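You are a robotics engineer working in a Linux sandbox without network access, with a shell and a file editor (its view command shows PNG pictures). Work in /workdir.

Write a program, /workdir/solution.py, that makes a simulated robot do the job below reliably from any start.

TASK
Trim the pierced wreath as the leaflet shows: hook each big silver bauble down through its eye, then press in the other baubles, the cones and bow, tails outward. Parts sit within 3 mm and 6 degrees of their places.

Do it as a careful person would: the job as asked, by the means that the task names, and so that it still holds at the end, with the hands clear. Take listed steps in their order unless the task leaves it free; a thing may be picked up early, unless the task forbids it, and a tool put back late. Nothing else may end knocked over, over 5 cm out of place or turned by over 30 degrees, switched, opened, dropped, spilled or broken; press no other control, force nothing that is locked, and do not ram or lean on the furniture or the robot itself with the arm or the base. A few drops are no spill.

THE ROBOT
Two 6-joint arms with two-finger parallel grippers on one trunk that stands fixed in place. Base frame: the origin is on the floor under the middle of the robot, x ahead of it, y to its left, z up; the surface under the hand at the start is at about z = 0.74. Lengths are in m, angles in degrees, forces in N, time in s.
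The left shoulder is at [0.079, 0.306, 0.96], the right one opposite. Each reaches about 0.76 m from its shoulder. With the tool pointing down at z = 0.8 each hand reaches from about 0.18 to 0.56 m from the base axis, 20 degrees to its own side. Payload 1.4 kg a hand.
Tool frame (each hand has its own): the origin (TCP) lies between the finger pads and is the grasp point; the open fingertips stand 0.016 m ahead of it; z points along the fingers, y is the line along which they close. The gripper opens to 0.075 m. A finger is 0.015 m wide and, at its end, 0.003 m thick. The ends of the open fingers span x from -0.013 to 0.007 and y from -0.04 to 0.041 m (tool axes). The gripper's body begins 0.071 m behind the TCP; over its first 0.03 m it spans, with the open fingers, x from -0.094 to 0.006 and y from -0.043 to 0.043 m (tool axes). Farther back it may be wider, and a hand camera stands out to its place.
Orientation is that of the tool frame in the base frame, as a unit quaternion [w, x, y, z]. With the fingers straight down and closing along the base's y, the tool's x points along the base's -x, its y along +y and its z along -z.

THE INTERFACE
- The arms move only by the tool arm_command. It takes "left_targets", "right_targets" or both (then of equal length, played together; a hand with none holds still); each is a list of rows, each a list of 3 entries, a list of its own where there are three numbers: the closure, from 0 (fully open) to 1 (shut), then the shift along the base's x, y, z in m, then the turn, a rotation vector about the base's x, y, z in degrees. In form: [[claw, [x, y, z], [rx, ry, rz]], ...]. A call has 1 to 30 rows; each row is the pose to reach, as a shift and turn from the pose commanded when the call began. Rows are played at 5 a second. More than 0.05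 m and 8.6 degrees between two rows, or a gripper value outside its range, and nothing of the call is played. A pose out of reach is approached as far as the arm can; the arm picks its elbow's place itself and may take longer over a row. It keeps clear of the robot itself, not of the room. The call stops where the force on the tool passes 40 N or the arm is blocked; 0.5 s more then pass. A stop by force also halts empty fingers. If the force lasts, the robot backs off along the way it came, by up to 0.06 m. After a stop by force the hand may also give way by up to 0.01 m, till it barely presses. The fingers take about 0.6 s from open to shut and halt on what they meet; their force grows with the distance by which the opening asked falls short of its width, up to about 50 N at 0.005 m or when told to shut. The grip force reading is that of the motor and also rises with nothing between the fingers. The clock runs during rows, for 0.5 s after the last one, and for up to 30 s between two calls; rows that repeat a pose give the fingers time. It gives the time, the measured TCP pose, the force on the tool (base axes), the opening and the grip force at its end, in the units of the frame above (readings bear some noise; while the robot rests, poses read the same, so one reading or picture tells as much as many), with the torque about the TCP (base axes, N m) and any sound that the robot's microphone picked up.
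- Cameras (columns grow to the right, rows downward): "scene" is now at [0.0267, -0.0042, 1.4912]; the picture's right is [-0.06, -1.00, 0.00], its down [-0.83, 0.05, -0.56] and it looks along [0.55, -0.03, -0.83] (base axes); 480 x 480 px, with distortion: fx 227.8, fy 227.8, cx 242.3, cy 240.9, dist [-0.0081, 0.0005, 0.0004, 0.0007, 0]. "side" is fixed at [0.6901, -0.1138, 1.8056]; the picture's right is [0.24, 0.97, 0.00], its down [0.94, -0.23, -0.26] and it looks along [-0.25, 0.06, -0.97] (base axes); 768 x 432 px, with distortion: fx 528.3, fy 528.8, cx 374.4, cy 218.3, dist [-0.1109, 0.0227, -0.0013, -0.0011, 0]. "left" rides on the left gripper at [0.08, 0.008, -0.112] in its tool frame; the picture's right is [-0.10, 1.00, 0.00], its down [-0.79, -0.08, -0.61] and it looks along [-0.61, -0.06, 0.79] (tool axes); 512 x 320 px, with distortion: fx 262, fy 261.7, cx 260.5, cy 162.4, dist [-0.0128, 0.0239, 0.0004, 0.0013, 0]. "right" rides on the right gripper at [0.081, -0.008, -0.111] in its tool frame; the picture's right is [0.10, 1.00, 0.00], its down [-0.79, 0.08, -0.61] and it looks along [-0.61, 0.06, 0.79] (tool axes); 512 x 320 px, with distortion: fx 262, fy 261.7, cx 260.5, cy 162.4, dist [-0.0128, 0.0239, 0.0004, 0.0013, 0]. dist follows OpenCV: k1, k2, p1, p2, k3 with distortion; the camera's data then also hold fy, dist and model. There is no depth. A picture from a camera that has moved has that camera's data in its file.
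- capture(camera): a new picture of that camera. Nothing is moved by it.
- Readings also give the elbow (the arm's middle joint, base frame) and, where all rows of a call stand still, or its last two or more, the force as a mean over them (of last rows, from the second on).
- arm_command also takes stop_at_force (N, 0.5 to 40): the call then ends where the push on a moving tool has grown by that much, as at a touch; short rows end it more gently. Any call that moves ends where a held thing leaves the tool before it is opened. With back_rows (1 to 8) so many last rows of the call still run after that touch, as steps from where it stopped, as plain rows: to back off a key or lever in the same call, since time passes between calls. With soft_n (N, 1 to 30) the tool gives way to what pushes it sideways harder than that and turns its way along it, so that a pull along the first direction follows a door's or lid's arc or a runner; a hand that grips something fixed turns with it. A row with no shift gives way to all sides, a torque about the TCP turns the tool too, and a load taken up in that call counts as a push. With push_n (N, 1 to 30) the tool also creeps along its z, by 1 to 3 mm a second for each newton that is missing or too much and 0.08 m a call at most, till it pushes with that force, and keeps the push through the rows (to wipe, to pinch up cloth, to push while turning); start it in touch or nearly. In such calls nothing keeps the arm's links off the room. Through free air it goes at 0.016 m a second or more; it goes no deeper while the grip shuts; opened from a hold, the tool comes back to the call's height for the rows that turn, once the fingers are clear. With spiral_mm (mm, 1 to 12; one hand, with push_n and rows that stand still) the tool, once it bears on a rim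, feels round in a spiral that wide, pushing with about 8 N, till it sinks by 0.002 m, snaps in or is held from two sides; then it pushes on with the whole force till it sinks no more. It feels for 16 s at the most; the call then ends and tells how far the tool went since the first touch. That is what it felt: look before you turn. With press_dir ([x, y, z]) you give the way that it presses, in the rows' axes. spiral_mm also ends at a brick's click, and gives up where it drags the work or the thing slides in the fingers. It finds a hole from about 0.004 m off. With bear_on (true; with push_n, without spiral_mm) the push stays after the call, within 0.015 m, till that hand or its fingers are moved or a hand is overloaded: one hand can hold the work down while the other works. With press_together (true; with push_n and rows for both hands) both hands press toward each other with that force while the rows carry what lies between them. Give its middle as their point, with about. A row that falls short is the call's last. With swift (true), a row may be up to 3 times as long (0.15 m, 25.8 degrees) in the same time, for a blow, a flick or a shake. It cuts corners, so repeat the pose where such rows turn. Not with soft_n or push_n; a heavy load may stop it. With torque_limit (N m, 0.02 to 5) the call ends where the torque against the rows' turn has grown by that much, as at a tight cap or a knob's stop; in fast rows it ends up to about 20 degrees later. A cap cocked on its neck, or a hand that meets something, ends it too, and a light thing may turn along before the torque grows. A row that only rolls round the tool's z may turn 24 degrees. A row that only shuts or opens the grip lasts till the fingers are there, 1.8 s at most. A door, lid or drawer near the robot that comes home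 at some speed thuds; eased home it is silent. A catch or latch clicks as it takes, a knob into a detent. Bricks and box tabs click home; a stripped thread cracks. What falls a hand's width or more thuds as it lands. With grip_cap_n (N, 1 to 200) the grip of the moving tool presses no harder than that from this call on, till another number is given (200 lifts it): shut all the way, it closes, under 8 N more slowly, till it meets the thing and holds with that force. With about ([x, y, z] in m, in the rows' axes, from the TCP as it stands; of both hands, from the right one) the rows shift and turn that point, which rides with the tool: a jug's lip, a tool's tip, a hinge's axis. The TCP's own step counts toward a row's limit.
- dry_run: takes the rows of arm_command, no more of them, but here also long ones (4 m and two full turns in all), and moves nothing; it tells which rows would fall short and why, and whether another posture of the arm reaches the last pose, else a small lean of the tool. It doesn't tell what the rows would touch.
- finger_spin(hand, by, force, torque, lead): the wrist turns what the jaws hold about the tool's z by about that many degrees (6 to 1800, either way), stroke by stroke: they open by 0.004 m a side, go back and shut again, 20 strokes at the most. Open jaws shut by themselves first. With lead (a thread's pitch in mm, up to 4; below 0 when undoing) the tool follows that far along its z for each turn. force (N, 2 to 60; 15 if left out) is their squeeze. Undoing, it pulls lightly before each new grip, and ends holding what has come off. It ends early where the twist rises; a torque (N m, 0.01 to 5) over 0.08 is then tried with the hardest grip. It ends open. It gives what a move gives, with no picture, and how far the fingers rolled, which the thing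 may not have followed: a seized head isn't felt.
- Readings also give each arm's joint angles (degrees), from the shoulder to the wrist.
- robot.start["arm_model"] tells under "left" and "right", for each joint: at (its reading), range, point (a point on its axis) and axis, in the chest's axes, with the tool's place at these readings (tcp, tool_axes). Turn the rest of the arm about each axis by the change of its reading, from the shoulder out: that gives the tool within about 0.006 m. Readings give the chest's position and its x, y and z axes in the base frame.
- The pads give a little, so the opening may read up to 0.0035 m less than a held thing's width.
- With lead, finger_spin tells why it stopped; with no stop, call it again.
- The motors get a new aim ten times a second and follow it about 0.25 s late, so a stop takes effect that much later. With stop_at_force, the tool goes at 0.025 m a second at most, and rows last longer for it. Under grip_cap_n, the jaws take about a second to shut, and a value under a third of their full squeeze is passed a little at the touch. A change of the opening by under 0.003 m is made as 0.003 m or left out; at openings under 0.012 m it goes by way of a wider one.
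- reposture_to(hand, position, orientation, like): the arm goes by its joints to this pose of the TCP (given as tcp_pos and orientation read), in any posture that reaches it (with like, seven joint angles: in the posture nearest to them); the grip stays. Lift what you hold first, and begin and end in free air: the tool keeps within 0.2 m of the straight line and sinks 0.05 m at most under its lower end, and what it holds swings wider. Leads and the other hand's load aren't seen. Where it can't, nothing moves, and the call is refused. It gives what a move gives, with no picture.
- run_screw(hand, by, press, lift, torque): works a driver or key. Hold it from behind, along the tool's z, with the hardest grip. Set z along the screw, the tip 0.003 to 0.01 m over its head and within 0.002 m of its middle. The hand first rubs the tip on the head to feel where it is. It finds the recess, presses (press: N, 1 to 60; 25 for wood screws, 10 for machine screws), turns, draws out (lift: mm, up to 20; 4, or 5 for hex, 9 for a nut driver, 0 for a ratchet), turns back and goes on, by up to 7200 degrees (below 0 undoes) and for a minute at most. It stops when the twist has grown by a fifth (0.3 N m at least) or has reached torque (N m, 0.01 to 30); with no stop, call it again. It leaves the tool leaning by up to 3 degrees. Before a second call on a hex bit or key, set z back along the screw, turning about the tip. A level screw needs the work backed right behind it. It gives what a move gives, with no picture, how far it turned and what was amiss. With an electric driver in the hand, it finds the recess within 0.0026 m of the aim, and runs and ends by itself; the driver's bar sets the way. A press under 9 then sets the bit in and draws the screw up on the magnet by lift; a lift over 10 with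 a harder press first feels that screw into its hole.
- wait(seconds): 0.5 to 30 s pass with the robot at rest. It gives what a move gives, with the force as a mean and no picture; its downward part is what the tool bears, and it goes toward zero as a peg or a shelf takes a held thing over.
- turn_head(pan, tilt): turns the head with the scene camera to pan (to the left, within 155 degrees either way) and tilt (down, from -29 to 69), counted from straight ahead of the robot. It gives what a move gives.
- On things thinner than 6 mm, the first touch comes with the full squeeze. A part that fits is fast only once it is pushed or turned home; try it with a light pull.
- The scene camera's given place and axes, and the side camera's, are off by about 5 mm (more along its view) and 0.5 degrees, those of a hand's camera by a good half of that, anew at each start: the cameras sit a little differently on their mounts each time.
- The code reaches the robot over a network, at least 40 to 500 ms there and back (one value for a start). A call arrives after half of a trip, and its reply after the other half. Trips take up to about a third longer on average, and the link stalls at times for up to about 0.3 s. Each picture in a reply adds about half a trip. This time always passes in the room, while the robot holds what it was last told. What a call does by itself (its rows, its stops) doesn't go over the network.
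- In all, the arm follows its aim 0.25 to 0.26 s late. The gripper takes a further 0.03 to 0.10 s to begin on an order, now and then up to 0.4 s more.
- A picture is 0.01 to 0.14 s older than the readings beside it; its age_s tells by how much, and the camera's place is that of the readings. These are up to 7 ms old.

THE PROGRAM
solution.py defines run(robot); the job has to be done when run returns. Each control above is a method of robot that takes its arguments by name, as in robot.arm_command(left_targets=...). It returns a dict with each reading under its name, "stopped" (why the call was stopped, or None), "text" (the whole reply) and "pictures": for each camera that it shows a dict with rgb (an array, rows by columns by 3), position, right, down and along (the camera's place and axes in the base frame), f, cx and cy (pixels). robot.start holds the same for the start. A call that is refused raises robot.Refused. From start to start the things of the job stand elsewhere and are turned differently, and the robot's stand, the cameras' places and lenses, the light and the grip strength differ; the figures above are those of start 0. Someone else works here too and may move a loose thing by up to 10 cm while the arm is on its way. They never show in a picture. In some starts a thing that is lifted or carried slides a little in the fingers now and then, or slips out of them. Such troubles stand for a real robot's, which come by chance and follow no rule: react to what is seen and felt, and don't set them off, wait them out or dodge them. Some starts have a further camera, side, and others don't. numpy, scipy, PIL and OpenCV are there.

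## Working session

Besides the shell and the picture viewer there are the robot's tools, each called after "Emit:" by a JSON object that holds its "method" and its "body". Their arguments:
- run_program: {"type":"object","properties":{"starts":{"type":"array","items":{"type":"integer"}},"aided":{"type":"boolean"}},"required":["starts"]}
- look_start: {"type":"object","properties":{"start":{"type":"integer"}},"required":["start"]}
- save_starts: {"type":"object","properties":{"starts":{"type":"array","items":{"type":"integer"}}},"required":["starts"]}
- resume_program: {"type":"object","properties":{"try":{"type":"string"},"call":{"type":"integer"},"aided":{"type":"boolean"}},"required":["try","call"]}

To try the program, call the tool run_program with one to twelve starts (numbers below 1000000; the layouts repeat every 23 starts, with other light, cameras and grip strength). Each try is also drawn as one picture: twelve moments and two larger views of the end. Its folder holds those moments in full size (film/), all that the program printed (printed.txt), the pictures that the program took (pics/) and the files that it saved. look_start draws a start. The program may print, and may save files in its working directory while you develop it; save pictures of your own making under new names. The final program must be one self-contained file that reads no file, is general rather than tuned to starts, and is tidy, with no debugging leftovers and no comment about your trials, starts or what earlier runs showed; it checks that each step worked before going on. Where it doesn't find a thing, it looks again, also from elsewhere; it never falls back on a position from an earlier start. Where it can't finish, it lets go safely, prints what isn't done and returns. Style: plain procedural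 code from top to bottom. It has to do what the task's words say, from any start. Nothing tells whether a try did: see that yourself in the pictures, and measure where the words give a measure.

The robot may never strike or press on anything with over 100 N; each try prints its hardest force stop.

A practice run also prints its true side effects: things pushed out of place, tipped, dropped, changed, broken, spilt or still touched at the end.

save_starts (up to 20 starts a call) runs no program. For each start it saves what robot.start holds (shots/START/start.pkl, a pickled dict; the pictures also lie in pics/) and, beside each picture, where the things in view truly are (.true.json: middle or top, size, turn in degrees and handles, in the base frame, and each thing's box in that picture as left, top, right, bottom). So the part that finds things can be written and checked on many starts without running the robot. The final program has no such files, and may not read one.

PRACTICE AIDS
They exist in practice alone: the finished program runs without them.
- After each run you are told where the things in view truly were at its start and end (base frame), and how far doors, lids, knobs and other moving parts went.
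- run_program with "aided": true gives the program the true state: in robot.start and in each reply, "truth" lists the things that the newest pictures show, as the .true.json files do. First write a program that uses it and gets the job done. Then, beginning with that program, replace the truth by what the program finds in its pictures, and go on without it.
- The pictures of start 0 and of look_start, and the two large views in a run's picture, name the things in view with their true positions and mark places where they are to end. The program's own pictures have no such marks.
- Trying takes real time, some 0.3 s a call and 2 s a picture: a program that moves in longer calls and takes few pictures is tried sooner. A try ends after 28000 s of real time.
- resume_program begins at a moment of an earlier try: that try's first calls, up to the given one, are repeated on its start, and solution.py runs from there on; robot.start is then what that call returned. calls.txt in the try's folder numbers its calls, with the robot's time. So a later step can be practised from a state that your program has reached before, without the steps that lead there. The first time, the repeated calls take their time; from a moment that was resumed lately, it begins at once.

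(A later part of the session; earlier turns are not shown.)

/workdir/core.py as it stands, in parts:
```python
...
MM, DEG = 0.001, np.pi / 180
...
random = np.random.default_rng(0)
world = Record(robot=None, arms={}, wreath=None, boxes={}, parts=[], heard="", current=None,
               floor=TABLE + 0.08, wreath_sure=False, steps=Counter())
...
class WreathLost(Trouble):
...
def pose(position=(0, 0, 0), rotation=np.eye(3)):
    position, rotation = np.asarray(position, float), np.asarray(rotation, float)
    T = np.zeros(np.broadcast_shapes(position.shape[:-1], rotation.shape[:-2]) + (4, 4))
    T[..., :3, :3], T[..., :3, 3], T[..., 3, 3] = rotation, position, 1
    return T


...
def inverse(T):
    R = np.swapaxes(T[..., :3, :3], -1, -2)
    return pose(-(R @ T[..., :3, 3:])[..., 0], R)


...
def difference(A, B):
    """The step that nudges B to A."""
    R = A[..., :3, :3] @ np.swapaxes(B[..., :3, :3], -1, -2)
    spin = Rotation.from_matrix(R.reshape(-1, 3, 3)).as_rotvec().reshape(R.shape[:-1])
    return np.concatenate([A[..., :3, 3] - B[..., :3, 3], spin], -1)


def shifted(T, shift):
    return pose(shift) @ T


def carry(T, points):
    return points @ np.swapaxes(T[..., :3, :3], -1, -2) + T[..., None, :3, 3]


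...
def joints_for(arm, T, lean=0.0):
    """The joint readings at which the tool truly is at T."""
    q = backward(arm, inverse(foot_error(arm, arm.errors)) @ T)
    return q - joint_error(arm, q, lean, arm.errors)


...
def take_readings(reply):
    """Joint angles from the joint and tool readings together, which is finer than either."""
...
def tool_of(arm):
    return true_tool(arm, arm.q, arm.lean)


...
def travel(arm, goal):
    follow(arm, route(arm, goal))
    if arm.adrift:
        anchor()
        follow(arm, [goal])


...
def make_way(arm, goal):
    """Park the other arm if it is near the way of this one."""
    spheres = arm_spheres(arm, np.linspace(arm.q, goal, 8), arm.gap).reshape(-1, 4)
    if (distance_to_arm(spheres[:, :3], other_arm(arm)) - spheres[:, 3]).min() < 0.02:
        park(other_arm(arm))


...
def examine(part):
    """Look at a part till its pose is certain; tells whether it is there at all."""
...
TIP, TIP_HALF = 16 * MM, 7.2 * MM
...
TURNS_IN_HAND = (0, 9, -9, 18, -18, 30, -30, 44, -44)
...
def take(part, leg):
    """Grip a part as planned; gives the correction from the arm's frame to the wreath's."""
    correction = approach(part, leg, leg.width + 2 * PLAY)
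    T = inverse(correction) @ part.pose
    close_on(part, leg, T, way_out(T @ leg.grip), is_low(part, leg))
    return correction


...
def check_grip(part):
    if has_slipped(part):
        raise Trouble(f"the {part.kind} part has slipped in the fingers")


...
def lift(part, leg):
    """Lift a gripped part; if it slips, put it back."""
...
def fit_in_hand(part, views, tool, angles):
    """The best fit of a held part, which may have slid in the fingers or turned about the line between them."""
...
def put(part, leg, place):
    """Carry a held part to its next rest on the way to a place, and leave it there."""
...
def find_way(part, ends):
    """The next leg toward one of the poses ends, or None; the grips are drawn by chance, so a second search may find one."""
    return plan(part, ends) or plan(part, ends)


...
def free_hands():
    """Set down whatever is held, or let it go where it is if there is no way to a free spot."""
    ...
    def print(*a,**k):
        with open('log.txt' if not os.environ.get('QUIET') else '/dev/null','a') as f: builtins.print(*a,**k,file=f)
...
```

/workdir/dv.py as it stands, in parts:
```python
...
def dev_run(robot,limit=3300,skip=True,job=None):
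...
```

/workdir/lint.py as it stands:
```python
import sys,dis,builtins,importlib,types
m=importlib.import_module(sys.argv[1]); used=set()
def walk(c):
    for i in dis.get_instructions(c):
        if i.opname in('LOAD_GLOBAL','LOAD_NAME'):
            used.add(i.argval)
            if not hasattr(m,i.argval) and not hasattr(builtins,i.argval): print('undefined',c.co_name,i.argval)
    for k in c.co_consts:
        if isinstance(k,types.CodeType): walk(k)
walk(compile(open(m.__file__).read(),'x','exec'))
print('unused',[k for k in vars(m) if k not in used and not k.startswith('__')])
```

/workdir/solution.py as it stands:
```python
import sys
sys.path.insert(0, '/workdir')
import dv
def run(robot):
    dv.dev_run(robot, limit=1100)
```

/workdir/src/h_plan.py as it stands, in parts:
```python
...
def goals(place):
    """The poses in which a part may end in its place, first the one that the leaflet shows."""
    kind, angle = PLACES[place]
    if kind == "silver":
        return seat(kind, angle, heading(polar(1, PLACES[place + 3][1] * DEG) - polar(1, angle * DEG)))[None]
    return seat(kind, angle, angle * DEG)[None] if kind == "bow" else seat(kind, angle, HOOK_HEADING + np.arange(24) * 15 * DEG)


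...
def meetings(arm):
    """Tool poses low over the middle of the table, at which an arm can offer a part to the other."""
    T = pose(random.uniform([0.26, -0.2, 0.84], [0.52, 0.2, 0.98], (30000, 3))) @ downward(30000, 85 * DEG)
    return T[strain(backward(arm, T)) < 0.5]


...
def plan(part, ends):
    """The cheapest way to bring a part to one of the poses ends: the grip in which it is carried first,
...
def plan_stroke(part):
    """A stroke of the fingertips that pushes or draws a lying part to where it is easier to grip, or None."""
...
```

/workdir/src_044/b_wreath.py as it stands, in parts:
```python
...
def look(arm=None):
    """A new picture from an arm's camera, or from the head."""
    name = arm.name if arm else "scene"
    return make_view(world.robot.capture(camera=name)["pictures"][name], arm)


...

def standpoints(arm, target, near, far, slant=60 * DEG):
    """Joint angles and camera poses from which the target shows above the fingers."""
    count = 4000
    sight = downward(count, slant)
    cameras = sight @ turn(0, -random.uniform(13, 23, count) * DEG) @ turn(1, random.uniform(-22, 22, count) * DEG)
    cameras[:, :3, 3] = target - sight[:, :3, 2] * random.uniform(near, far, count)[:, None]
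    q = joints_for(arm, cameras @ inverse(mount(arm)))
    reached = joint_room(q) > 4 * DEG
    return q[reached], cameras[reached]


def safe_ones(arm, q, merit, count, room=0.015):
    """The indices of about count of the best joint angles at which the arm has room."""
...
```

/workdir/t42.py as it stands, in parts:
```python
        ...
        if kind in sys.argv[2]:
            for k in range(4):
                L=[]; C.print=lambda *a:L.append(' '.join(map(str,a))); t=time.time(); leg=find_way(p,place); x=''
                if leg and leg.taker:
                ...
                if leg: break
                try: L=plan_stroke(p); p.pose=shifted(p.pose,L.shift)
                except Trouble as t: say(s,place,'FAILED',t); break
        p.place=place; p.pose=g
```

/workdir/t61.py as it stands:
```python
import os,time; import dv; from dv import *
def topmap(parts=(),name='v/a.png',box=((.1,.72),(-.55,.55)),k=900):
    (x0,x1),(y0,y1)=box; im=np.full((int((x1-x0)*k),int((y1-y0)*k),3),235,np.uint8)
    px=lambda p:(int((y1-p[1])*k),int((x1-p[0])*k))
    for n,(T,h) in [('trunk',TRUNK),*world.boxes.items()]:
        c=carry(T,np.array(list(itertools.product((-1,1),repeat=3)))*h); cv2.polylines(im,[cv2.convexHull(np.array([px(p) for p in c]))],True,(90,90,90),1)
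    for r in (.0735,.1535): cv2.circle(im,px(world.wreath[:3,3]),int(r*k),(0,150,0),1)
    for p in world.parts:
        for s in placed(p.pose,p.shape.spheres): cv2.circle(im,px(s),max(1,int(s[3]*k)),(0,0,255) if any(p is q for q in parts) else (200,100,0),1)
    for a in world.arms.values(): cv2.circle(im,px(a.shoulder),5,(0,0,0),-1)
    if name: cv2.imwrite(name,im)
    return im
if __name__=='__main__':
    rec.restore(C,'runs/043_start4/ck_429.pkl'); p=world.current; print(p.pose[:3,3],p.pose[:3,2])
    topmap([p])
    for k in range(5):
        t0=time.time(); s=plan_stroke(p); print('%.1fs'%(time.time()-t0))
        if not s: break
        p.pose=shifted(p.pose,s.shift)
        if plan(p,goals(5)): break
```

```bash
cd /workdir && python3 build.py && python3 lint.py core && timeout 500 python3 t61.py
```

```text
unused ['run', 'say']
[0.25 0.34 0.74] [ 0.72 -0.7  -0.  ]
  strokes left 3829 85 27
  strokes right 138 10 0
  stroke left merit 3.66 tilt 15 [ 0. 80.  0.]
2.0s
  plan cost 7.11 edges 107943 legs [('L', 19, 13, 1.4), ('put', 0, 13, 1.2), ('R', 19, 1, 1.0), ('L', 8, 'pass', 1.5), ('put', 0, 28, 2.1)]
```

```bash
cd /workdir && python3 - <<'E'
s=open('t42.py').read()
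s=s.replace("find_way(p,place)","find_way(p,goals(place))").replace("for k in range(4):","for k in range(7):")
s=s.replace("""                try: L=plan_stroke(p); p.pose=shifted(p.pose,L.shift)
                except Trouble as t: say(s,place,'FAILED',t); break""","""                S=plan_stroke(p)
                if S: p.pose=shifted(p.pose,S.shift); say('   ',L[-1])
                else: say(s,place,'NO STROKE')""")
open('t42.py','w').write(s)
E
(timeout 560 python3 t42.py 13,17 silver,hook,red,gold,cone,bow 8 > v/o1.txt 2>&1 &
timeout 560 python3 t42.py 10,6 silver,hook,red,gold,cone,bow 8 > v/o2.txt 2>&1; wait); sleep 5; cat v/o1.txt v/o2.txt | cut -c1-170
```

```text
13 3 hook [ 0.18 -0.09] noplanatstart0atgoal36544   2s
      stroke left merit 2.47 tilt 34 [  6.08 -34.47   0.  ]
13 3 hook [ 0.18 -0.13] noplanatstart0atgoal37274   2s
      stroke right merit 3.31 tilt 32 [ 10.   -17.32   0.  ]
13 3 hook [ 0.19 -0.15] noplanatstart0atgoal37429   2s
13 3 NO STROKE
13 3 hook [ 0.19 -0.15] noplanatstart0atgoal38925   2s
13 3 NO STROKE
13 3 hook [ 0.19 -0.15] noplanatstart0atgoal36933   2s
13 3 NO STROKE
13 3 hook [ 0.19 -0.15] noplanatstart0atgoal38059   2s
13 3 NO STROKE
13 3 hook [ 0.19 -0.15] noplanatstart0atgoal38039   2s
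13 3 NO STROKE
13 13 cone [ 0.19 -0.4 ] noplanatstart0atgoal43325   2s
      stroke right merit 2.58 tilt 31 [ -0. -55.   0.]
17 5 hook [0.21 0.33] noplanatstart0atgoal23196   2s
      stroke left merit 7.30 tilt 18 [-17.32  10.     0.  ]
10 3 hook [0.26 0.15] noplanatstart0atgoal34990   2s
      stroke right merit 5.84 tilt 36 [ 51.68 -18.81   0.  ]
6 5 hook [0.77 0.41] noplanatstart0atgoal9838   1s
      stroke left merit 3.53 tilt 57 [-80.   0.   0.]
6 5 hook [0.69 0.41] noplanatstart0atgoal9668   1s
      stroke left merit 6.42 tilt 34 [-80.   0.   0.]
6 5 hook [0.61 0.41] 8.34[(L,19,30,1.9),(put,0,30,1.8),(R,19,10,1.1),(L,8,pass,1.4),(put,0,34,2.1)]   3s
```

```bash
cd /workdir && cat t60.py; python3 t60.py | cut -c1-200; cat dv.py; cat src/d_shapes.py | sed -n 1,100p | grep -n -A22 "def hook_shape\|hook" | head -70
```

```text
import glob,re,numpy as np
for f in sorted(glob.glob('runs/043*/log.txt')+glob.glob('runs/04[012]*/log.txt')):
    L=open(f).read().splitlines()
    for i,l in enumerate(L):
        m=re.search(r'closed on (19.4|7.9).* tool \[(.*?)\].*gap (\S+)',l)
        if not m: continue
        p=np.array(m.group(2).split(),float)
        if p[2]>785: continue
        g=[x for x in L[max(i-6,0):i] if 'at grip' in x][-1]; miss=np.array(re.search(r'at grip \[(.*?)\]',g).group(1).split(),float)
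        pl=[x for x in L[:i] if 'plan cost' in x][-1]; leg=re.search(r"legs \[\('(.)', \d+, (\d+)",pl)
        nxt=[x for x in L[i+1:i+14] if not x.startswith(' ') or 'to pass' in x or 'in hand' in x][:1]
        print(f[5:-8],leg.groups(),np.round(p).astype(int),np.round(miss[:3],1),m.group(1),m.group(3),re.sub(' +',' ',nxt[0])[:50] if nxt else '')
043_start12 ('L', '14') [416 233 757] [ 1.3 -0.2  1.4] 19.4 17.7  to pass [ 0.71 -0.04 0.05 -1.36 4.75 0.48] [40. 1
043_start12 ('L', '1') [244 237 757] [-2.4 -5.8  0. ] 19.4 18.0 
043_start12 ('L', '12') [556 306 756] [-0.  -0.4  1.8] 19.4 18.0 
043_start15 ('L', '3') [318 276 756] [0.7 0.2 0.8] 19.4 18.0  to pass [ 0.09 -0.56 -0.6 0.51 -0.5 -0.56] [33. 0
043_start15 ('L', '5') [471 290 756] [-0.1 -0.3  0.6] 19.4 18.0 
043_start15 ('R', '0') [300 -74 756] [-0.3  0.3  0.6] 19.4 18.0  to pass [-0.23 0.32 -0.9 0.88 -0.23 -0.66] [39. 0
043_start15 ('L', '11') [553 359 758] [-1.1 -0.1 -0. ] 19.4 17.6 
043_start15 ('R', '1') [417  67 755] [-0.4  0.1  1.8] 19.4 18.0  to pass [-1.71 -0.25 -1.14 0.15 -0.18 1.04] [37. 
043_start16 ('L', '4') [501 191 755] [ 0.1 -0.4  1.4] 19.4 18.0  to pass [-0.17 -0.11 -0.79 0.04 -0.21 -1.22] [35.
043_start16 ('L', '13') [212 286 758] [ 4.2 -0.4 -0.1] 19.4 18.0 the left arm stopped: stopped in row 10 (left hand
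043_start16 ('L', '21') [577 280 757] [ 0.2 -0.1  1. ] 19.4 18.0  to pass [ 0.3 0.15 -0.18 -0.45 2.43 0.08] [35. 1.
043_start16 ('L', '5') [399 280 784] [-0.3 -0.1  0.4] 19.4 18.0 
043_start18 ('L', '3') [495 278 755] [-1.4 -0.   1.6] 19.4 18.0  to pass [ 0.69 -0.28 -0.88 0.47 1.25 -1.13] [46. 
043_start18 ('L', '11') [249 330 757] [ 0.7 -0.4  1. ] 19.4 17.8 STEP place 4 n 448 t 942
043_start18 ('R', '13') [407  87 755] [0.7 0.6 2.5] 19.4 17.8 the right arm stopped: stopped in row 17 (right ha
043_start20 ('L', '6') [272 287 756] [-1.4  0.6  1.2] 19.4 18.2 STEP place 3 n 152 t 330
043_start20 ('L', '8') [360 355 784] [ 0.5 -0.2  0.7] 19.4 17.8  to pass [ 0.83 0.43 -2.08 -0.61 13.91 -0.33] [46.
043_start20 ('L', '0') [258 331 756] [1.5 0.1 0.8] 19.4 18.2 
043_start20 ('R', '6') [269 -49 755] [1.3 0.8 2. ] 19.4 18.2  to pass [ 0.88 0.36 -3.03 0.03 6.18 0.78] [52. 0.
043_start4 ('L', '0') [346 248 755] [-3.6  0.3  1.1] 19.4 18.2 STEP place 3 n 195 t 392
043_start4 ('L', '4') [269 205 757] [ 1.6 -0.3  0.1] 19.4 0.0 the hook part was not gripped as planned
043_start4 ('L', '6') [263 221 757] [-0.1 -1.   0.2] 19.4 17.9  to pass [ 1.13 0.54 0.83 0.09 -0.7 1.49] [41. 0. 
043_start4 ('L', '13') [210 229 757] [0.9 0.6 1.1] 19.4 18.2 STEP place 4 n 293 t 592
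043_start4 ('R', '7') [248 -76 756] [-0.2  0.7  1.2] 19.4 18.2  to pass [ 0.8 0.59 -2.82 0.75 8.53 -0.09] [41. 0.
043_start4 ('L', '7') [222 352 758] [4.  0.6 0.6] 19.4 6.1 the hook part was not gripped as planned
043_start4 ('L', '3') [226 351 756] [ 5.8 -1.2  0.6] 19.4 0.0 the hook part was not gripped as planned
043_start5 ('L', '9') [483 129 757] [ 1.4 -0.1  0.3] 19.4 18.0 STEP place 3 n 429 t 920
043_start5 ('L', '5') [423 206 784] [-0.5 -1.4  0.3] 19.4 17.9  to pass [ 1.53 -0.69 -1.87 -0.31 6.83 -0.2 ] [45.
043_start5 ('L', '6') [271 230 757] [-0.9  0.3  0.4] 19.4 18.2 
043_start9 ('L', '9') [264 270 757] [-0.2 -0.2  0.5] 19.4 18.2  to pass [ 0.92 -0.59 -2.19 -0.11 8.93 -0.23] [33.
043_start9 ('L', '6') [431 311 757] [-0.4  2.6  0.3] 19.4 17.8 STEP place 4 n 348 t 696
043_start9 ('R', '6') [285 -71 756] [0.6 1.2 1.3] 19.4 17.8  to pass [-0.04 0.54 -0.57 -0.03 0.04 -0.08] [40. 
043_start9 ('L', '2') [505 281 756] [0.2 0.6 0.6] 19.4 18.1  to pass [ 1.03 -0.39 0.17 -0.69 0.19 0.46] [47. 0
043_start9 ('L', '5') [561 445 757] [ 1.2  0.3 -0.2] 19.4 17.8 STEP place 4 n 537 t 1096
# helpers for the physical tests
import sys,time,pickle; sys.path.insert(0,'/workdir')
import core as C, rec
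from core import *
np.set_printoptions(precision=2,suppress=True,linewidth=200)
KIND={'big eyed bauble':'silver','beaded wreath hook':'hook','capless red bauble':'red','capless gold bauble':'gold','stemmed pine cone':'cone','velvet bow':'bow'}
N=dict(silver=3,hook=3,red=3,gold=3,cone=2,bow=1)
def setup():
    start_arms()
    for a in world.arms.values(): park(a)
    find_leaflet(glance_at_wreath())
    for k in range(3):
        try: V=calibrate(); break
        except Trouble as t:
            print(t)
            for a in world.arms.values(): park(a)
    S=[look()]
    for a in world.arms.values():
        s=survey(a); S+=s; park(a); find_board(a.name,S[0],s)
    world.floor=TABLE; V=S[1:]
    for k in N:
        c,m=likely_centres(SHAPES[k],V); F=[]
        for p,x in list(zip(c,m))[:N[k]+4]:
            part=new_part(k,pose(p)); W=best_views(V,p)
            if W: f=search_part(part,W,p); part.pose=f.pose; F.append((share_met(f)+x*.5,part))
        got=[]
        for x,p in sorted(F,key=lambda r:-r[0]):
            if len(got)<N[k] and all(norm(p.pose[:3,3]-o.pose[:3,3])>.02 for o in got): got.append(p); print(k,p.pose[:3,3]*1e3,'%.2f'%x)
        world.parts+=got
    take_readings(world.robot.wait(seconds=.5))
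    rec.checkpoint(C,'ck.pkl',S); print('calls',world.robot.n)
def resume(robot,d,name='ck.pkl'):
    x=rec.restore(C,f'/workdir/runs/{d}/{name}')
    for a in world.arms.values(): a.adrift=getattr(a,"adrift",False); a.lean=getattr(a,'lean',np.zeros(6)); a.leads=getattr(a,'leads',np.zeros((3,6))); a.lag_bias=a.lag_bias*~UNLOADED
    for p in world.parts:
        for k,x in vars(new_part(p.kind,p.pose)).items(): vars(p).setdefault(k,x)
    take_readings(robot.start); return x
def tr(kind,p):
    T=[t for t in world.robot.truth or [] if KIND.get(t['name'])==kind]
    if not T: return None
    t=min(T,key=lambda t:norm(np.array(t['centre'])-p)); return t['centre'],round(t['yaw'],1),t['tilt']
def inspect(part,arms,n=3):
    part.views=[]
    for k in range(n): look_closely(part,arms)
    f=search_part(part,part.views,part.pose[:3,3]); part.pose=f.pose
    print('seen',part.kind,part.pose[:3,3]*1e3,'z',part.pose[:3,2],'x',part.pose[:3,0],f.met,f.expected,tr(part.kind,part.pose[:3,3]))
def nearest(kind,p): return min((x for x in world.parts if x.kind==kind),key=lambda x:norm(x.pose[:2,3]-p[:2]))
def show(arm,t=''):
    print(t,'tool',tool_of(arm)[:3,3]*1e3,'F',arm.force,'lag',(arm.aim-arm.q)/DEG,'gap %.1f'%(arm.gap*1e3),arm.grip_force,world.heard.replace('None','').split()); world.heard=''
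def compare():
    """lists the parts against the truth of the newest scene picture"""
    T=world.robot.capture(camera='scene').get('truth') or []
    world.truth0=T; out=[]
    for t in T:
        k=KIND.get(t['name'])
        if k:
            d=[norm(p.pose[:3,3]-t['centre']) for p in world.parts if p.kind==k]
            if not d or min(d)>.022: out.append(('MISSED',k,t['centre']))
    say('parts',len(world.parts),'seen',len(T)-1,out)
def surroundings():
    lean=turn(1,LEAFLET_LEAN-np.pi/2)@pose([LEAFLET_SIZE[0],0,0]); foot=world.boxes['leaflet'][0]@inverse(lean@pose([0,0,-.06]))
    for name,(low,high) in SURROUNDINGS.items(): world.boxes[name]=(pose(foot[:3,3]+np.add(low,high)/2),np.subtract(high,low)/2)
def auto_resume(robot):
    """finds the checkpoint that belongs to the moment resumed; False at a fresh start"""
    import os,glob,re
    world.robot=rec.Rec(robot); t=robot.start['clock']
    if t<5: return False
    s=int(re.search(r'start(\d+)',os.getcwd()).group(1)); best=[]
    for f in glob.glob(f'/workdir/runs/*_start{s}/ck*.pkl'):
        d=os.path.dirname(f); m=re.search(r'ck_(\d+)',f)
        if not os.path.exists(d+'/calls.txt'): continue
        L=open(d+'/calls.txt').read().splitlines(); n=int(m.group(1)) if m else len(L)
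        if n<=len(L): best.append((abs(float(L[n-1].split()[1])-t),f))
    dt,f=min(best); say('resumed',f,dt); resume(robot,f.split('/')[-2],f.split('/')[-1])
    if f.endswith('/ck.pkl'): world.boxes.update(pickle.load(open('/workdir/v/boards.pkl','rb'))[s%23])
    if 'wall' not in world.boxes: surroundings()
    return True
def one_thread():
    import ctypes,glob,os
    for f in glob.glob(os.path.dirname(np.__file__)+'.libs/*openblas*'):
        L=ctypes.CDLL(f)
        for n in ('scipy_openblas_set_num_threads64_','openblas_set_num_threads64_','openblas_set_num_threads'):
            if hasattr(L,n): getattr(L,n)(1)
    cv2.setNumThreads(1)
one_thread()

def verdict(T):
    """truth list -> per place: offset in mm (radial, tangential, up), tilt, yaw"""
    W=[t for t in T if t['name']=='pierced wreath'][0]; keep=world.wreath
    world.wreath=pose([*W['centre'][:2],WREATH_TOP])@turn(2,W['yaw']*DEG); out=[]; bad=[]
    for place,(kind,ang) in enumerate(PLACES):
        c={'silver':carry(turn(1,114*DEG),np.array([[0,0,9.3]]))[0],'hook':[0,0,-15.7],'red':[0,0,-5.3],'gold':[0,0,-5.3],'cone':[0,0,-5],'bow':[7.4,0,-10.3]}[kind]
        e=carry(goals(place)[0],np.array([c])*MM)[0]; L=[t for t in T if KIND.get(t['name'])==kind]
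        if not L: bad.append((place,kind,'unseen')); continue
        t=min(L,key=lambda t:norm(t['centre']-e)); o=(t['centre']-e)@(world.wreath@turn(2,ang*DEG))[:3,:3]*1e3
        yaw=(t['yaw']-heading(goals(place)[0][:3,0])/DEG+180)%360-180
        out.append((place,kind,np.round(o).tolist(),t['tilt'],round(yaw)))
        if norm(o)>2.9 or abs(t['tilt']-114*(kind=='silver'))>4 or kind in('silver','bow') and abs((yaw-90+180)%360-180)>4: bad.append(out[-1])
    world.wreath=keep; return out,bad
def skip_set_up(robot):
    import os,glob,re
    s=int(re.search(r'start(\d+)',os.getcwd()).group(1))
    F=sorted(glob.glob(f'/workdir/runs/037_start{s}/ck_*.pkl'),key=lambda f:int(re.search(r'ck_(\d+)',f).group(1)))[:1]+glob.glob(f'/workdir/runs/031_start{s}/ck.pkl')+glob.glob(f'/workdir/runs/030_start{s}/ck.pkl')
    if not F: return False
    f=F[0]; rec.restore(C,f); world.robot.n=0
    if f.endswith('/ck.pkl'): world.boxes.update(pickle.load(open('/workdir/v/boards.pkl','rb'))[s%23])
    if 'wall' not in world.boxes: surroundings()
    for a in world.arms.values(): a.q=None; a.claw=0.0; a.adrift=False; a.way=np.zeros(6); a.lean=np.zeros(6); a.leads=np.zeros((3,6)); a.lag_bias=a.lag_bias*~UNLOADED
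    for p in world.parts:
        for k,x in vars(new_part(p.kind,p.pose)).items(): vars(p).setdefault(k,x)
    take_readings(robot.start); world.floor=TABLE+.06
    for a in world.arms.values(): park(a)
    world.floor=TABLE; return True
def dev_run(robot,limit=3300,skip=True,job=None):
    import traceback
    try:
        fresh=not auto_resume(robot); world.robot.limit=limit; world.robot.clock=robot.start['clock']
        if fresh and not (skip and skip_set_up(robot)): set_up(); dev_checkpoint()
        (job or do_job)()
    except Trouble as t: say('TROUBLE',t)
    except rec.TimeUp: say('TIME UP')
    except Exception: say(traceback.format_exc()[-1200:]); C.print(traceback.format_exc())
    finish()
    T=world.robot.capture(camera='scene').get('truth')
    say('t %.0f'%world.robot.clock,'unfilled',[p for p in range(15) if not part_at(p)],'steps',[world.steps[p] for p in range(15)])
    if T:
        out,bad=verdict(T); C.print('VERDICT',out); say('bad',[b for b in bad if part_at(b[0])])
50:def hook():
51-    legs = [np.linspace([-9, 0, -3], [-9, 0, -37], 18), np.linspace([9, 0, -3], [9, 0, -15.5], 9)]
52-    corners = np.array([[x, 0, z] for x in (-1, 1) for z in (-1, 1)])
53:    return in_metres("hook", ["bead", "wire", "wire"], [0.5, 1, 1],
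54-                     [("bead", corners * 4.7, 0.7), ("wire", legs[0][3::2], 1), ("wire", legs[1][3::2], 0.4)],
55-                     [rounded_box([6.15, 3.95, 6.15], 1.7)], legs, radius=0, core=8, marks=[legs[0][-1], legs[1][-1]],
56-                     root=legs[0][5],
57-                     spheres=np.vstack([np.c_[corners * 2.4, np.full(4, 4)], beads(*legs[0][[0, -1]], 10, 0.7),
58-                                        beads(*legs[1][[0, -1]], 4, 0.7)]))
59-
60-
61-def stem(top, end):
62-    return lathe([(2.1, top), (2.1, end + 1.3), (1.1, end)], 12)
63-
64-
65-def cone():
66-    body = lathe([(8.9, -15), (12.3, -10), (13.5, -4), (13.3, 3), (11.6, 10), (8.3, 17), (5, 22), (1.5, 25)])
67-    return in_metres("cone", ["cone", "stem"], [0.3, 1],
68-                     [("cone", lathe([(7, -12), (10, 0), (7, 12), (1, 21)], 5), 1),
69-                      ("stem", np.linspace([0, 0, -18], [0, 0, -34], 6), 1)],
70-                     [body, stem(-15, -34.8)], radius=0, core=13, marks=[[0, 0, -35]], root=[0, 0, -20],
71-                     spheres=np.vstack([[[0, 0, -3, 13], [0, 0, 4, 12.5], [0, 0, 13, 9.5], [0, 0, 20, 5]],
72-                                        beads([0, 0, -18], [0, 0, -32.7], 5, 2.1)]))
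73-
74-
75-def bow():
--
99:SHAPES = {shape.kind: shape for shape in (big_bauble(), hook(), small_bauble("red", 20.3), small_bauble("gold", 20.9),
100-                                          cone(), bow())}
```

```bash
cd /workdir && grep -n "slipped\|not seen in the f\|not gripped" runs/043*/log.txt | cut -c1-120; for s in 0 2 4 5 7 9 10 12 15 16 18 20; do echo $s $(grep -i -E "drop|fell|side eff" runs/043_start$s/*.txt | grep -v "^runs/043_start$s/log" | cut -c1-200 | head -3); done; ls runs/043_start4 | head -30
```

```text
runs/043_start0/log.txt:249:the silver part was not gripped as planned
runs/043_start12/log.txt:258:the hook part was not gripped as planned
runs/043_start12/log.txt:270:the hook part was not gripped as planned
runs/043_start12/log.txt:288:the hook part was not gripped as planned
runs/043_start12/log.txt:300:the hook part was not gripped as planned
runs/043_start16/log.txt:377:the hook part is not seen in the fingers
runs/043_start4/log.txt:126:the hook part was not gripped as planned
runs/043_start4/log.txt:221:the hook part was not gripped as planned
runs/043_start4/log.txt:231:the hook part was not gripped as planned
0
2
4
5
7
9
10
12
15
16
18
20
calls.txt
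ck_106.pkl
ck_113.pkl
ck_152.pkl
ck_162.pkl
ck_195.pkl
ck_215.pkl
ck_245.pkl
ck_265.pkl
ck_293.pkl
ck_335.pkl
ck_363.pkl
ck_393.pkl
ck_41.pkl
ck_422.pkl
ck_429.pkl
ck_439.pkl
ck_449.pkl
ck_454.pkl
ck_459.pkl
ck_464.pkl
ck_471.pkl
ck_485.pkl
ck_490.pkl
ck_495.pkl
ck_503.pkl
ck_512.pkl
ck_518.pkl
ck_68.pkl
ck_75.pkl
```

```bash
cd /workdir && grep -n "stopped" runs/043*/log.txt | cut -c1-230; sed -n 245,262p runs/043_start12/log.txt | cut -c1-220; sed -n 362,378p runs/043_start16/log.txt | cut -c1-220
```

```text
runs/043_start0/log.txt:232:the right arm stopped: stopped in row 4 (right hand): the held thing left the tool; the commanded pose is now the measured one
runs/043_start0/log.txt:301:the left arm stopped: row 18 (row 18: joint 4 at its end (1 is at the shoulder); short by 0.023 m and 4.0 degrees)
runs/043_start0/log.txt:362:the left arm stopped: row 3 (row 3: joint 4 at its end (1 is at the shoulder); short by 0.007 m and 0.0 degrees)
runs/043_start12/log.txt:155:the right arm stopped: stopped in row 1 (left hand): the held thing left the tool; the commanded pose is now the measured one
runs/043_start12/log.txt:310:the left arm stopped: row 1 (row 1: joint 6 at its end (1 is at the shoulder); short by 0.003 m and 1.0 degrees)
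runs/043_start16/log.txt:133:the left arm stopped: stopped in row 10 (left hand): the held thing left the tool; the commanded pose is now the measured one
runs/043_start16/log.txt:477:the left arm stopped: stopped in row 10 (left hand): the held thing left the tool; the commanded pose is now the measured one
runs/043_start18/log.txt:295:the right arm stopped: stopped in row 17 (right hand): the held thing left the tool; the commanded pose is now the measured one
runs/043_start18/log.txt:309:the left arm stopped: stopped in row 1 (left hand): the held thing left the tool; the commanded pose is now the measured one
runs/043_start2/log.txt:249:the right arm stopped: row 1 (row 1: the arm would meet the robot's body; short by 0.004 m and 0.0 degrees)
runs/043_start20/log.txt:351:the left arm stopped: row 4 (row 4: joint 4 at its end (1 is at the shoulder); short by 0.006 m and 2.0 degrees)
  off [-110.61  380.96  -13.02  -89.53    9.2     0.01] False False
  candidate hook [498.32 285.21 774.55] 0.84 1 True
  candidate hook [550.84 295.66 751.28] 0.84 1 True
  candidate hook [528.86 290.64 761.34] 0.82 1 True
  candidate hook [295.83 310.61 772.18] 0.78 1 False
  candidate hook [477.42 284.35 787.63] 0.52 1 True
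  plan cost 3.79 edges 56446 legs [('L', 19, 6, 1.1), ('R', 8, 'pass', 1.4), ('put', 0, 3, 1.3)]
  before the grip [-0.27 -0.05 -0.01  0.04 -0.04  0.21] [38. 18.  8.] [38. 18.  9.]
      MOVED ['wreath', 'hook'] [0.296, 0.292, 0.772] 174.0 90 -> [0.3, 0.292, 0.771] -167.0 85 n 394
      MOVED ['wreath', 'hook'] [0.3, 0.292, 0.771] -167.0 85 -> [0.301, 0.292, 0.772] -174.0 90 n 395
   at grip [ -4.32 -13.92  -7.19   4.84  -6.36   6.47] t=750 n=408 tool [299.72 310.62 791.55] F [-4.6 -2.3  0.5] gap 28.9 []
      MOVED ['wreath', 'hook'] [0.301, 0.292, 0.772] -174.0 90 -> [0.298, 0.292, 0.772] -174.0 90 n 409
   closed on 19.4 t=752 n=409 tool [300.37 310.58 791.88] F [-3.  -0.7  0.7] gap 0.0 []
the hook part was not gripped as planned
STEP place 3 n 414 t 760
  examine hook [294.46 310.96 770.77] z [-0.09  0.99 -0.05] [64. 34. 16.] [100.  36.  18.] ('TRUE', [0.298, 0.292, 0.772], -174.0, 90)
  off [-112.02  379.69  -13.02  -89.65   -7.99    0.01] False False
  candidate hook [294.42 311.03 771.  ] 0.83 1 False
      MOVED ['pierced', 'wreath'] [0.317, 0.103, 0.817] 10.0 6 -> [0.323, 0.099, 0.819] 8.0 8 n 528
      MOVED ['eyed', 'bauble'] [0.225, 0.041, 0.843] -149.0 119 -> [0.226, 0.041, 0.84] -152.0 123 n 528
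      MOVED ['eyed', 'bauble'] [0.301, 0.214, 0.844] -78.0 118 -> [0.31, 0.211, 0.844] -80.0 120 n 528
      MOVED ['eyed', 'bauble'] [0.416, 0.079, 0.86] 170.0 118 -> [0.425, 0.07, 0.865] 168.0 118 n 528
      MOVED ['wreath', 'hook'] [0.419, 0.113, 0.841] -3.0 15 -> [0.425, 0.105, 0.845] -3.0 18 n 528
  register right [0. 0.] [75 35] [-0.01 -0.02  0.01 -0.   -0.   -0.  ]
  in hand [-0.2   0.04  0.14  1.49  3.52  1.65] [ 0. 16.  9.] [22. 30. 11.] [15 10] doubt [1.13 1.66] ('TRUE', [0.376, 0.025, 0.762], -1.0, 180)
      MOVED ['pierced', 'wreath'] [0.323, 0.099, 0.819] 8.0 8 -> [0.254, 0.084, 0.773] 19.0 11 n 532
      MOVED ['eyed', 'bauble'] [0.226, 0.041, 0.84] -152.0 123 -> [0.191, 0.007, 0.796] -172.0 108 n 532
      MOVED ['eyed', 'bauble'] [0.31, 0.211, 0.844] -80.0 120 -> [0.247, 0.121, 0.777] 70.0 27 n 532
      MOVED ['eyed', 'bauble'] [0.425, 0.07, 0.865] 168.0 118 -> [0.358, 0.072, 0.823] -128.0 111 n 532
      MOVED ['wreath', 'hook'] [0.376, 0.025, 0.762] -1.0 180 -> [0.377, 0.024, 0.762] -1.0 175 n 532
      MOVED ['wreath', 'hook'] [0.425, 0.105, 0.845] -3.0 18 -> [0.357, 0.11, 0.807] -7.0 5 n 532
  register right [0. 0.] [60 34] [ 0.  0. -0.  0.  0.  0.]
  in hand [-0.36  0.12  0.2   1.44  3.19  1.72] [ 0. 17. 10.] [73. 48. 20.] [15 10  2] doubt [1.02 1.24] ('TRUE', [0.377, 0.024, 0.762], -1.0, 175)
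the hook part is not seen in the fingers
STEP place 5 n 534 t 991
```

```bash
cd /workdir && cat dev_solution.py && cat > x_hook.py <<'E'
import sys; sys.path.insert(0,'/workdir')
import dv; from dv import *
import os,re
def job():
    s=int(re.search(r'start(\d+)',os.getcwd()).group(1)); conds=[(35,0),(35,2),(12,0),(12,2)]; n=0
    for k in range(14):
        H=[p for p in world.parts if p.kind=='hook' and abs(p.pose[2,1])>.9 and p.failures<2]
        if not H or n>=8: break
        part=world.current=H[k%len(H)]; C.FIRM_GRIP,world.keep=conds[(n+s)%4]; tag='X %d %s'%(s,conds[(n+s)%4])
        try:
            if not examine(part) or abs(part.pose[2,1])<.9: part.failures+=1; continue
            leg=plan(part,goals(3))
            if not leg or leg.width<.015: part.failures+=2; continue
            arm=leg.arm; tag+=' %s tilt %.0f'%(arm.name[0],np.arccos(-(part.pose@leg.grip)[2,2])/DEG); n+=1
            take(part,leg); rest=part.pose.copy(); tag+=' gap %.1f'%(arm.gap*1e3)
            lift(part,leg)
            def seen():
                tool=tool_of(arm); f=fit_in_hand(part,[look(arm)],tool,TURNS_IN_HAND); P=inverse(tool)@f.pose
                w=carry(P,np.array([[-9,0,-13],[9,0,-13]])*MM)
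                return ' d%s wire z %s'%(np.round(difference(P,part.in_hand)[[0,2,4]]*[1e3,1e3,1/DEG],1),np.round((TIP-w[:,2])*1e3,1))
            tag+=seen()
            T=meetings(arm); T=T[T[:,2,3]>.92]; q=joints_for(arm,T); q=q[safe_ones(arm,q,random.uniform(size=len(q)),5)[0]]
            make_way(arm,q); travel(arm,q); take_readings(world.robot.wait(seconds=8)); check_grip(part)
            tag+=seen()+' gap %.1f'%(arm.gap*1e3)
            leg.taker=None; leg.rest=rest; leg.lift=0; leg.home=False; put(part,leg,3); C.print(tag,'OK')
        except Trouble as t:
            C.print(tag,'FAIL',str(t)[-90:]); part.failures+=1; free_hands()
def run(robot): dv.dev_run(robot,limit=620,job=job)
E
cp x_hook.py solution.py; python3 -c "import solution"; python3 - <<'E'
s=open('/workdir/src/b_wreath.py').read(); i=s.index('def standpoints'); print(s[i:i+3200])
E
```

```text
import sys
sys.path.insert(0, '/workdir')
import dv
def run(robot):
    dv.dev_run(robot, limit=1100)
def standpoints(arm, target, near, far, slant=60 * DEG):
    """Joint angles and camera poses from which the target shows above the fingers."""
    count = 4000
    sight = downward(count, slant)
    cameras = sight @ turn(0, -random.uniform(13, 23, count) * DEG) @ turn(1, random.uniform(-22, 22, count) * DEG)
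    cameras[:, :3, 3] = target - sight[:, :3, 2] * random.uniform(near, far, count)[:, None]
    q = joints_for(arm, cameras @ inverse(mount(arm)))
    reached = joint_room(q) > 4 * DEG
    return q[reached], cameras[reached]


def safe_ones(arm, q, merit, count, room=0.015):
    """The indices of about count of the best joint angles at which the arm has room."""
    order, found = np.argsort(-merit), []
    for first in range(0, len(q), 40):
        if len(found) < count * (1 - first / 800) or not found:
            batch = order[first:first + 40]
            found += list(batch[room_at(arm, q[batch]).min(0) > room])
    return np.array(found, int)


def look_from_best(arm, q, merit, room=0.015):
    """Go to the best of the given joint angles that is safe, and take a picture."""
    merit = merit - 0.15 * joint_distance(arm.q, q)
    for i in safe_ones(arm, q, merit, 8, room)[:8]:
        try:
            travel(arm, q[i])
            return look(arm)
        except Trouble as trouble:
            print(trouble)
    raise Trouble(f"the {arm.name} arm has no place to look from")


# ---------------------------------------------------------------- the wreath

# The leaflet's plan: each place's kind and its angle on the circle of holes, the bow at the bottom.
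PLACES = [("silver", -28.48), ("silver", -151.51), ("silver", 82.46), ("hook", -9.3), ("hook", -170.84),
          ("hook", 101.79), ("red", 54.95), ("red", -56), ("red", -124), ("gold", 12.43), ("gold", 167.5),
          ("gold", 123.54), ("cone", 33.58), ("cone", 145.46), ("bow", -90)]
HOLE_CIRCLE, OUTER_RIM, INNER_RIM, RIM_ROUNDING, CHAMFER = 0.112, 0.1369, 0.0869, 0.0026, 0.0017
WREATH_COLOUR = np.array([170, 181, 123])
BORES = {"silver": 0.0178, "red": 0.0056, "gold": 0.0056, "cone": 0.0022, "bow": 0.0022, "hook": 0.0015}


def greenness(rgb):
    return np.log(rgb) @ np.array([-0.75, 1, -0.25], np.float32)


def ball_rims(eye, centres, radius):
    """Points around each ball that lie on its outline as seen from the eye."""
    sight = centres - eye
    across = unit(np.cross(sight, [0.8, 0.6, 0.01]))
    radius = radius / np.sqrt(1 - np.minimum(radius / norm(sight), 0.9) ** 2)
    axes = np.stack([across, np.cross(unit(sight), across)], 1) * radius[:, None, None]
    return centres[:, None] + polar(1, np.arange(32) * np.pi / 16)[:, :2] @ axes


def wreath_outline(eye):
    """Points on the edges of the wreath's top, holes and baubles, with tangents, weights and bores, in its frame."""
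    edges = []
    for radius, side, count in ((OUTER_RIM, 1, 180), (INNER_RIM, -1, 120)):
        out = polar(1, np.arange(count) * 2 * np.pi / count)
        core = out * (radius - side * RIM_ROUNDING) - UP * RIM_ROUNDING
        slope = np.arctan2(-side * ((eye - core) * out).sum(1), (eye - core)[:, 2])
        angle = np.where(slope > 0, np.pi / 2 - slope, 0.9)[:, None]
        edges.append((
```

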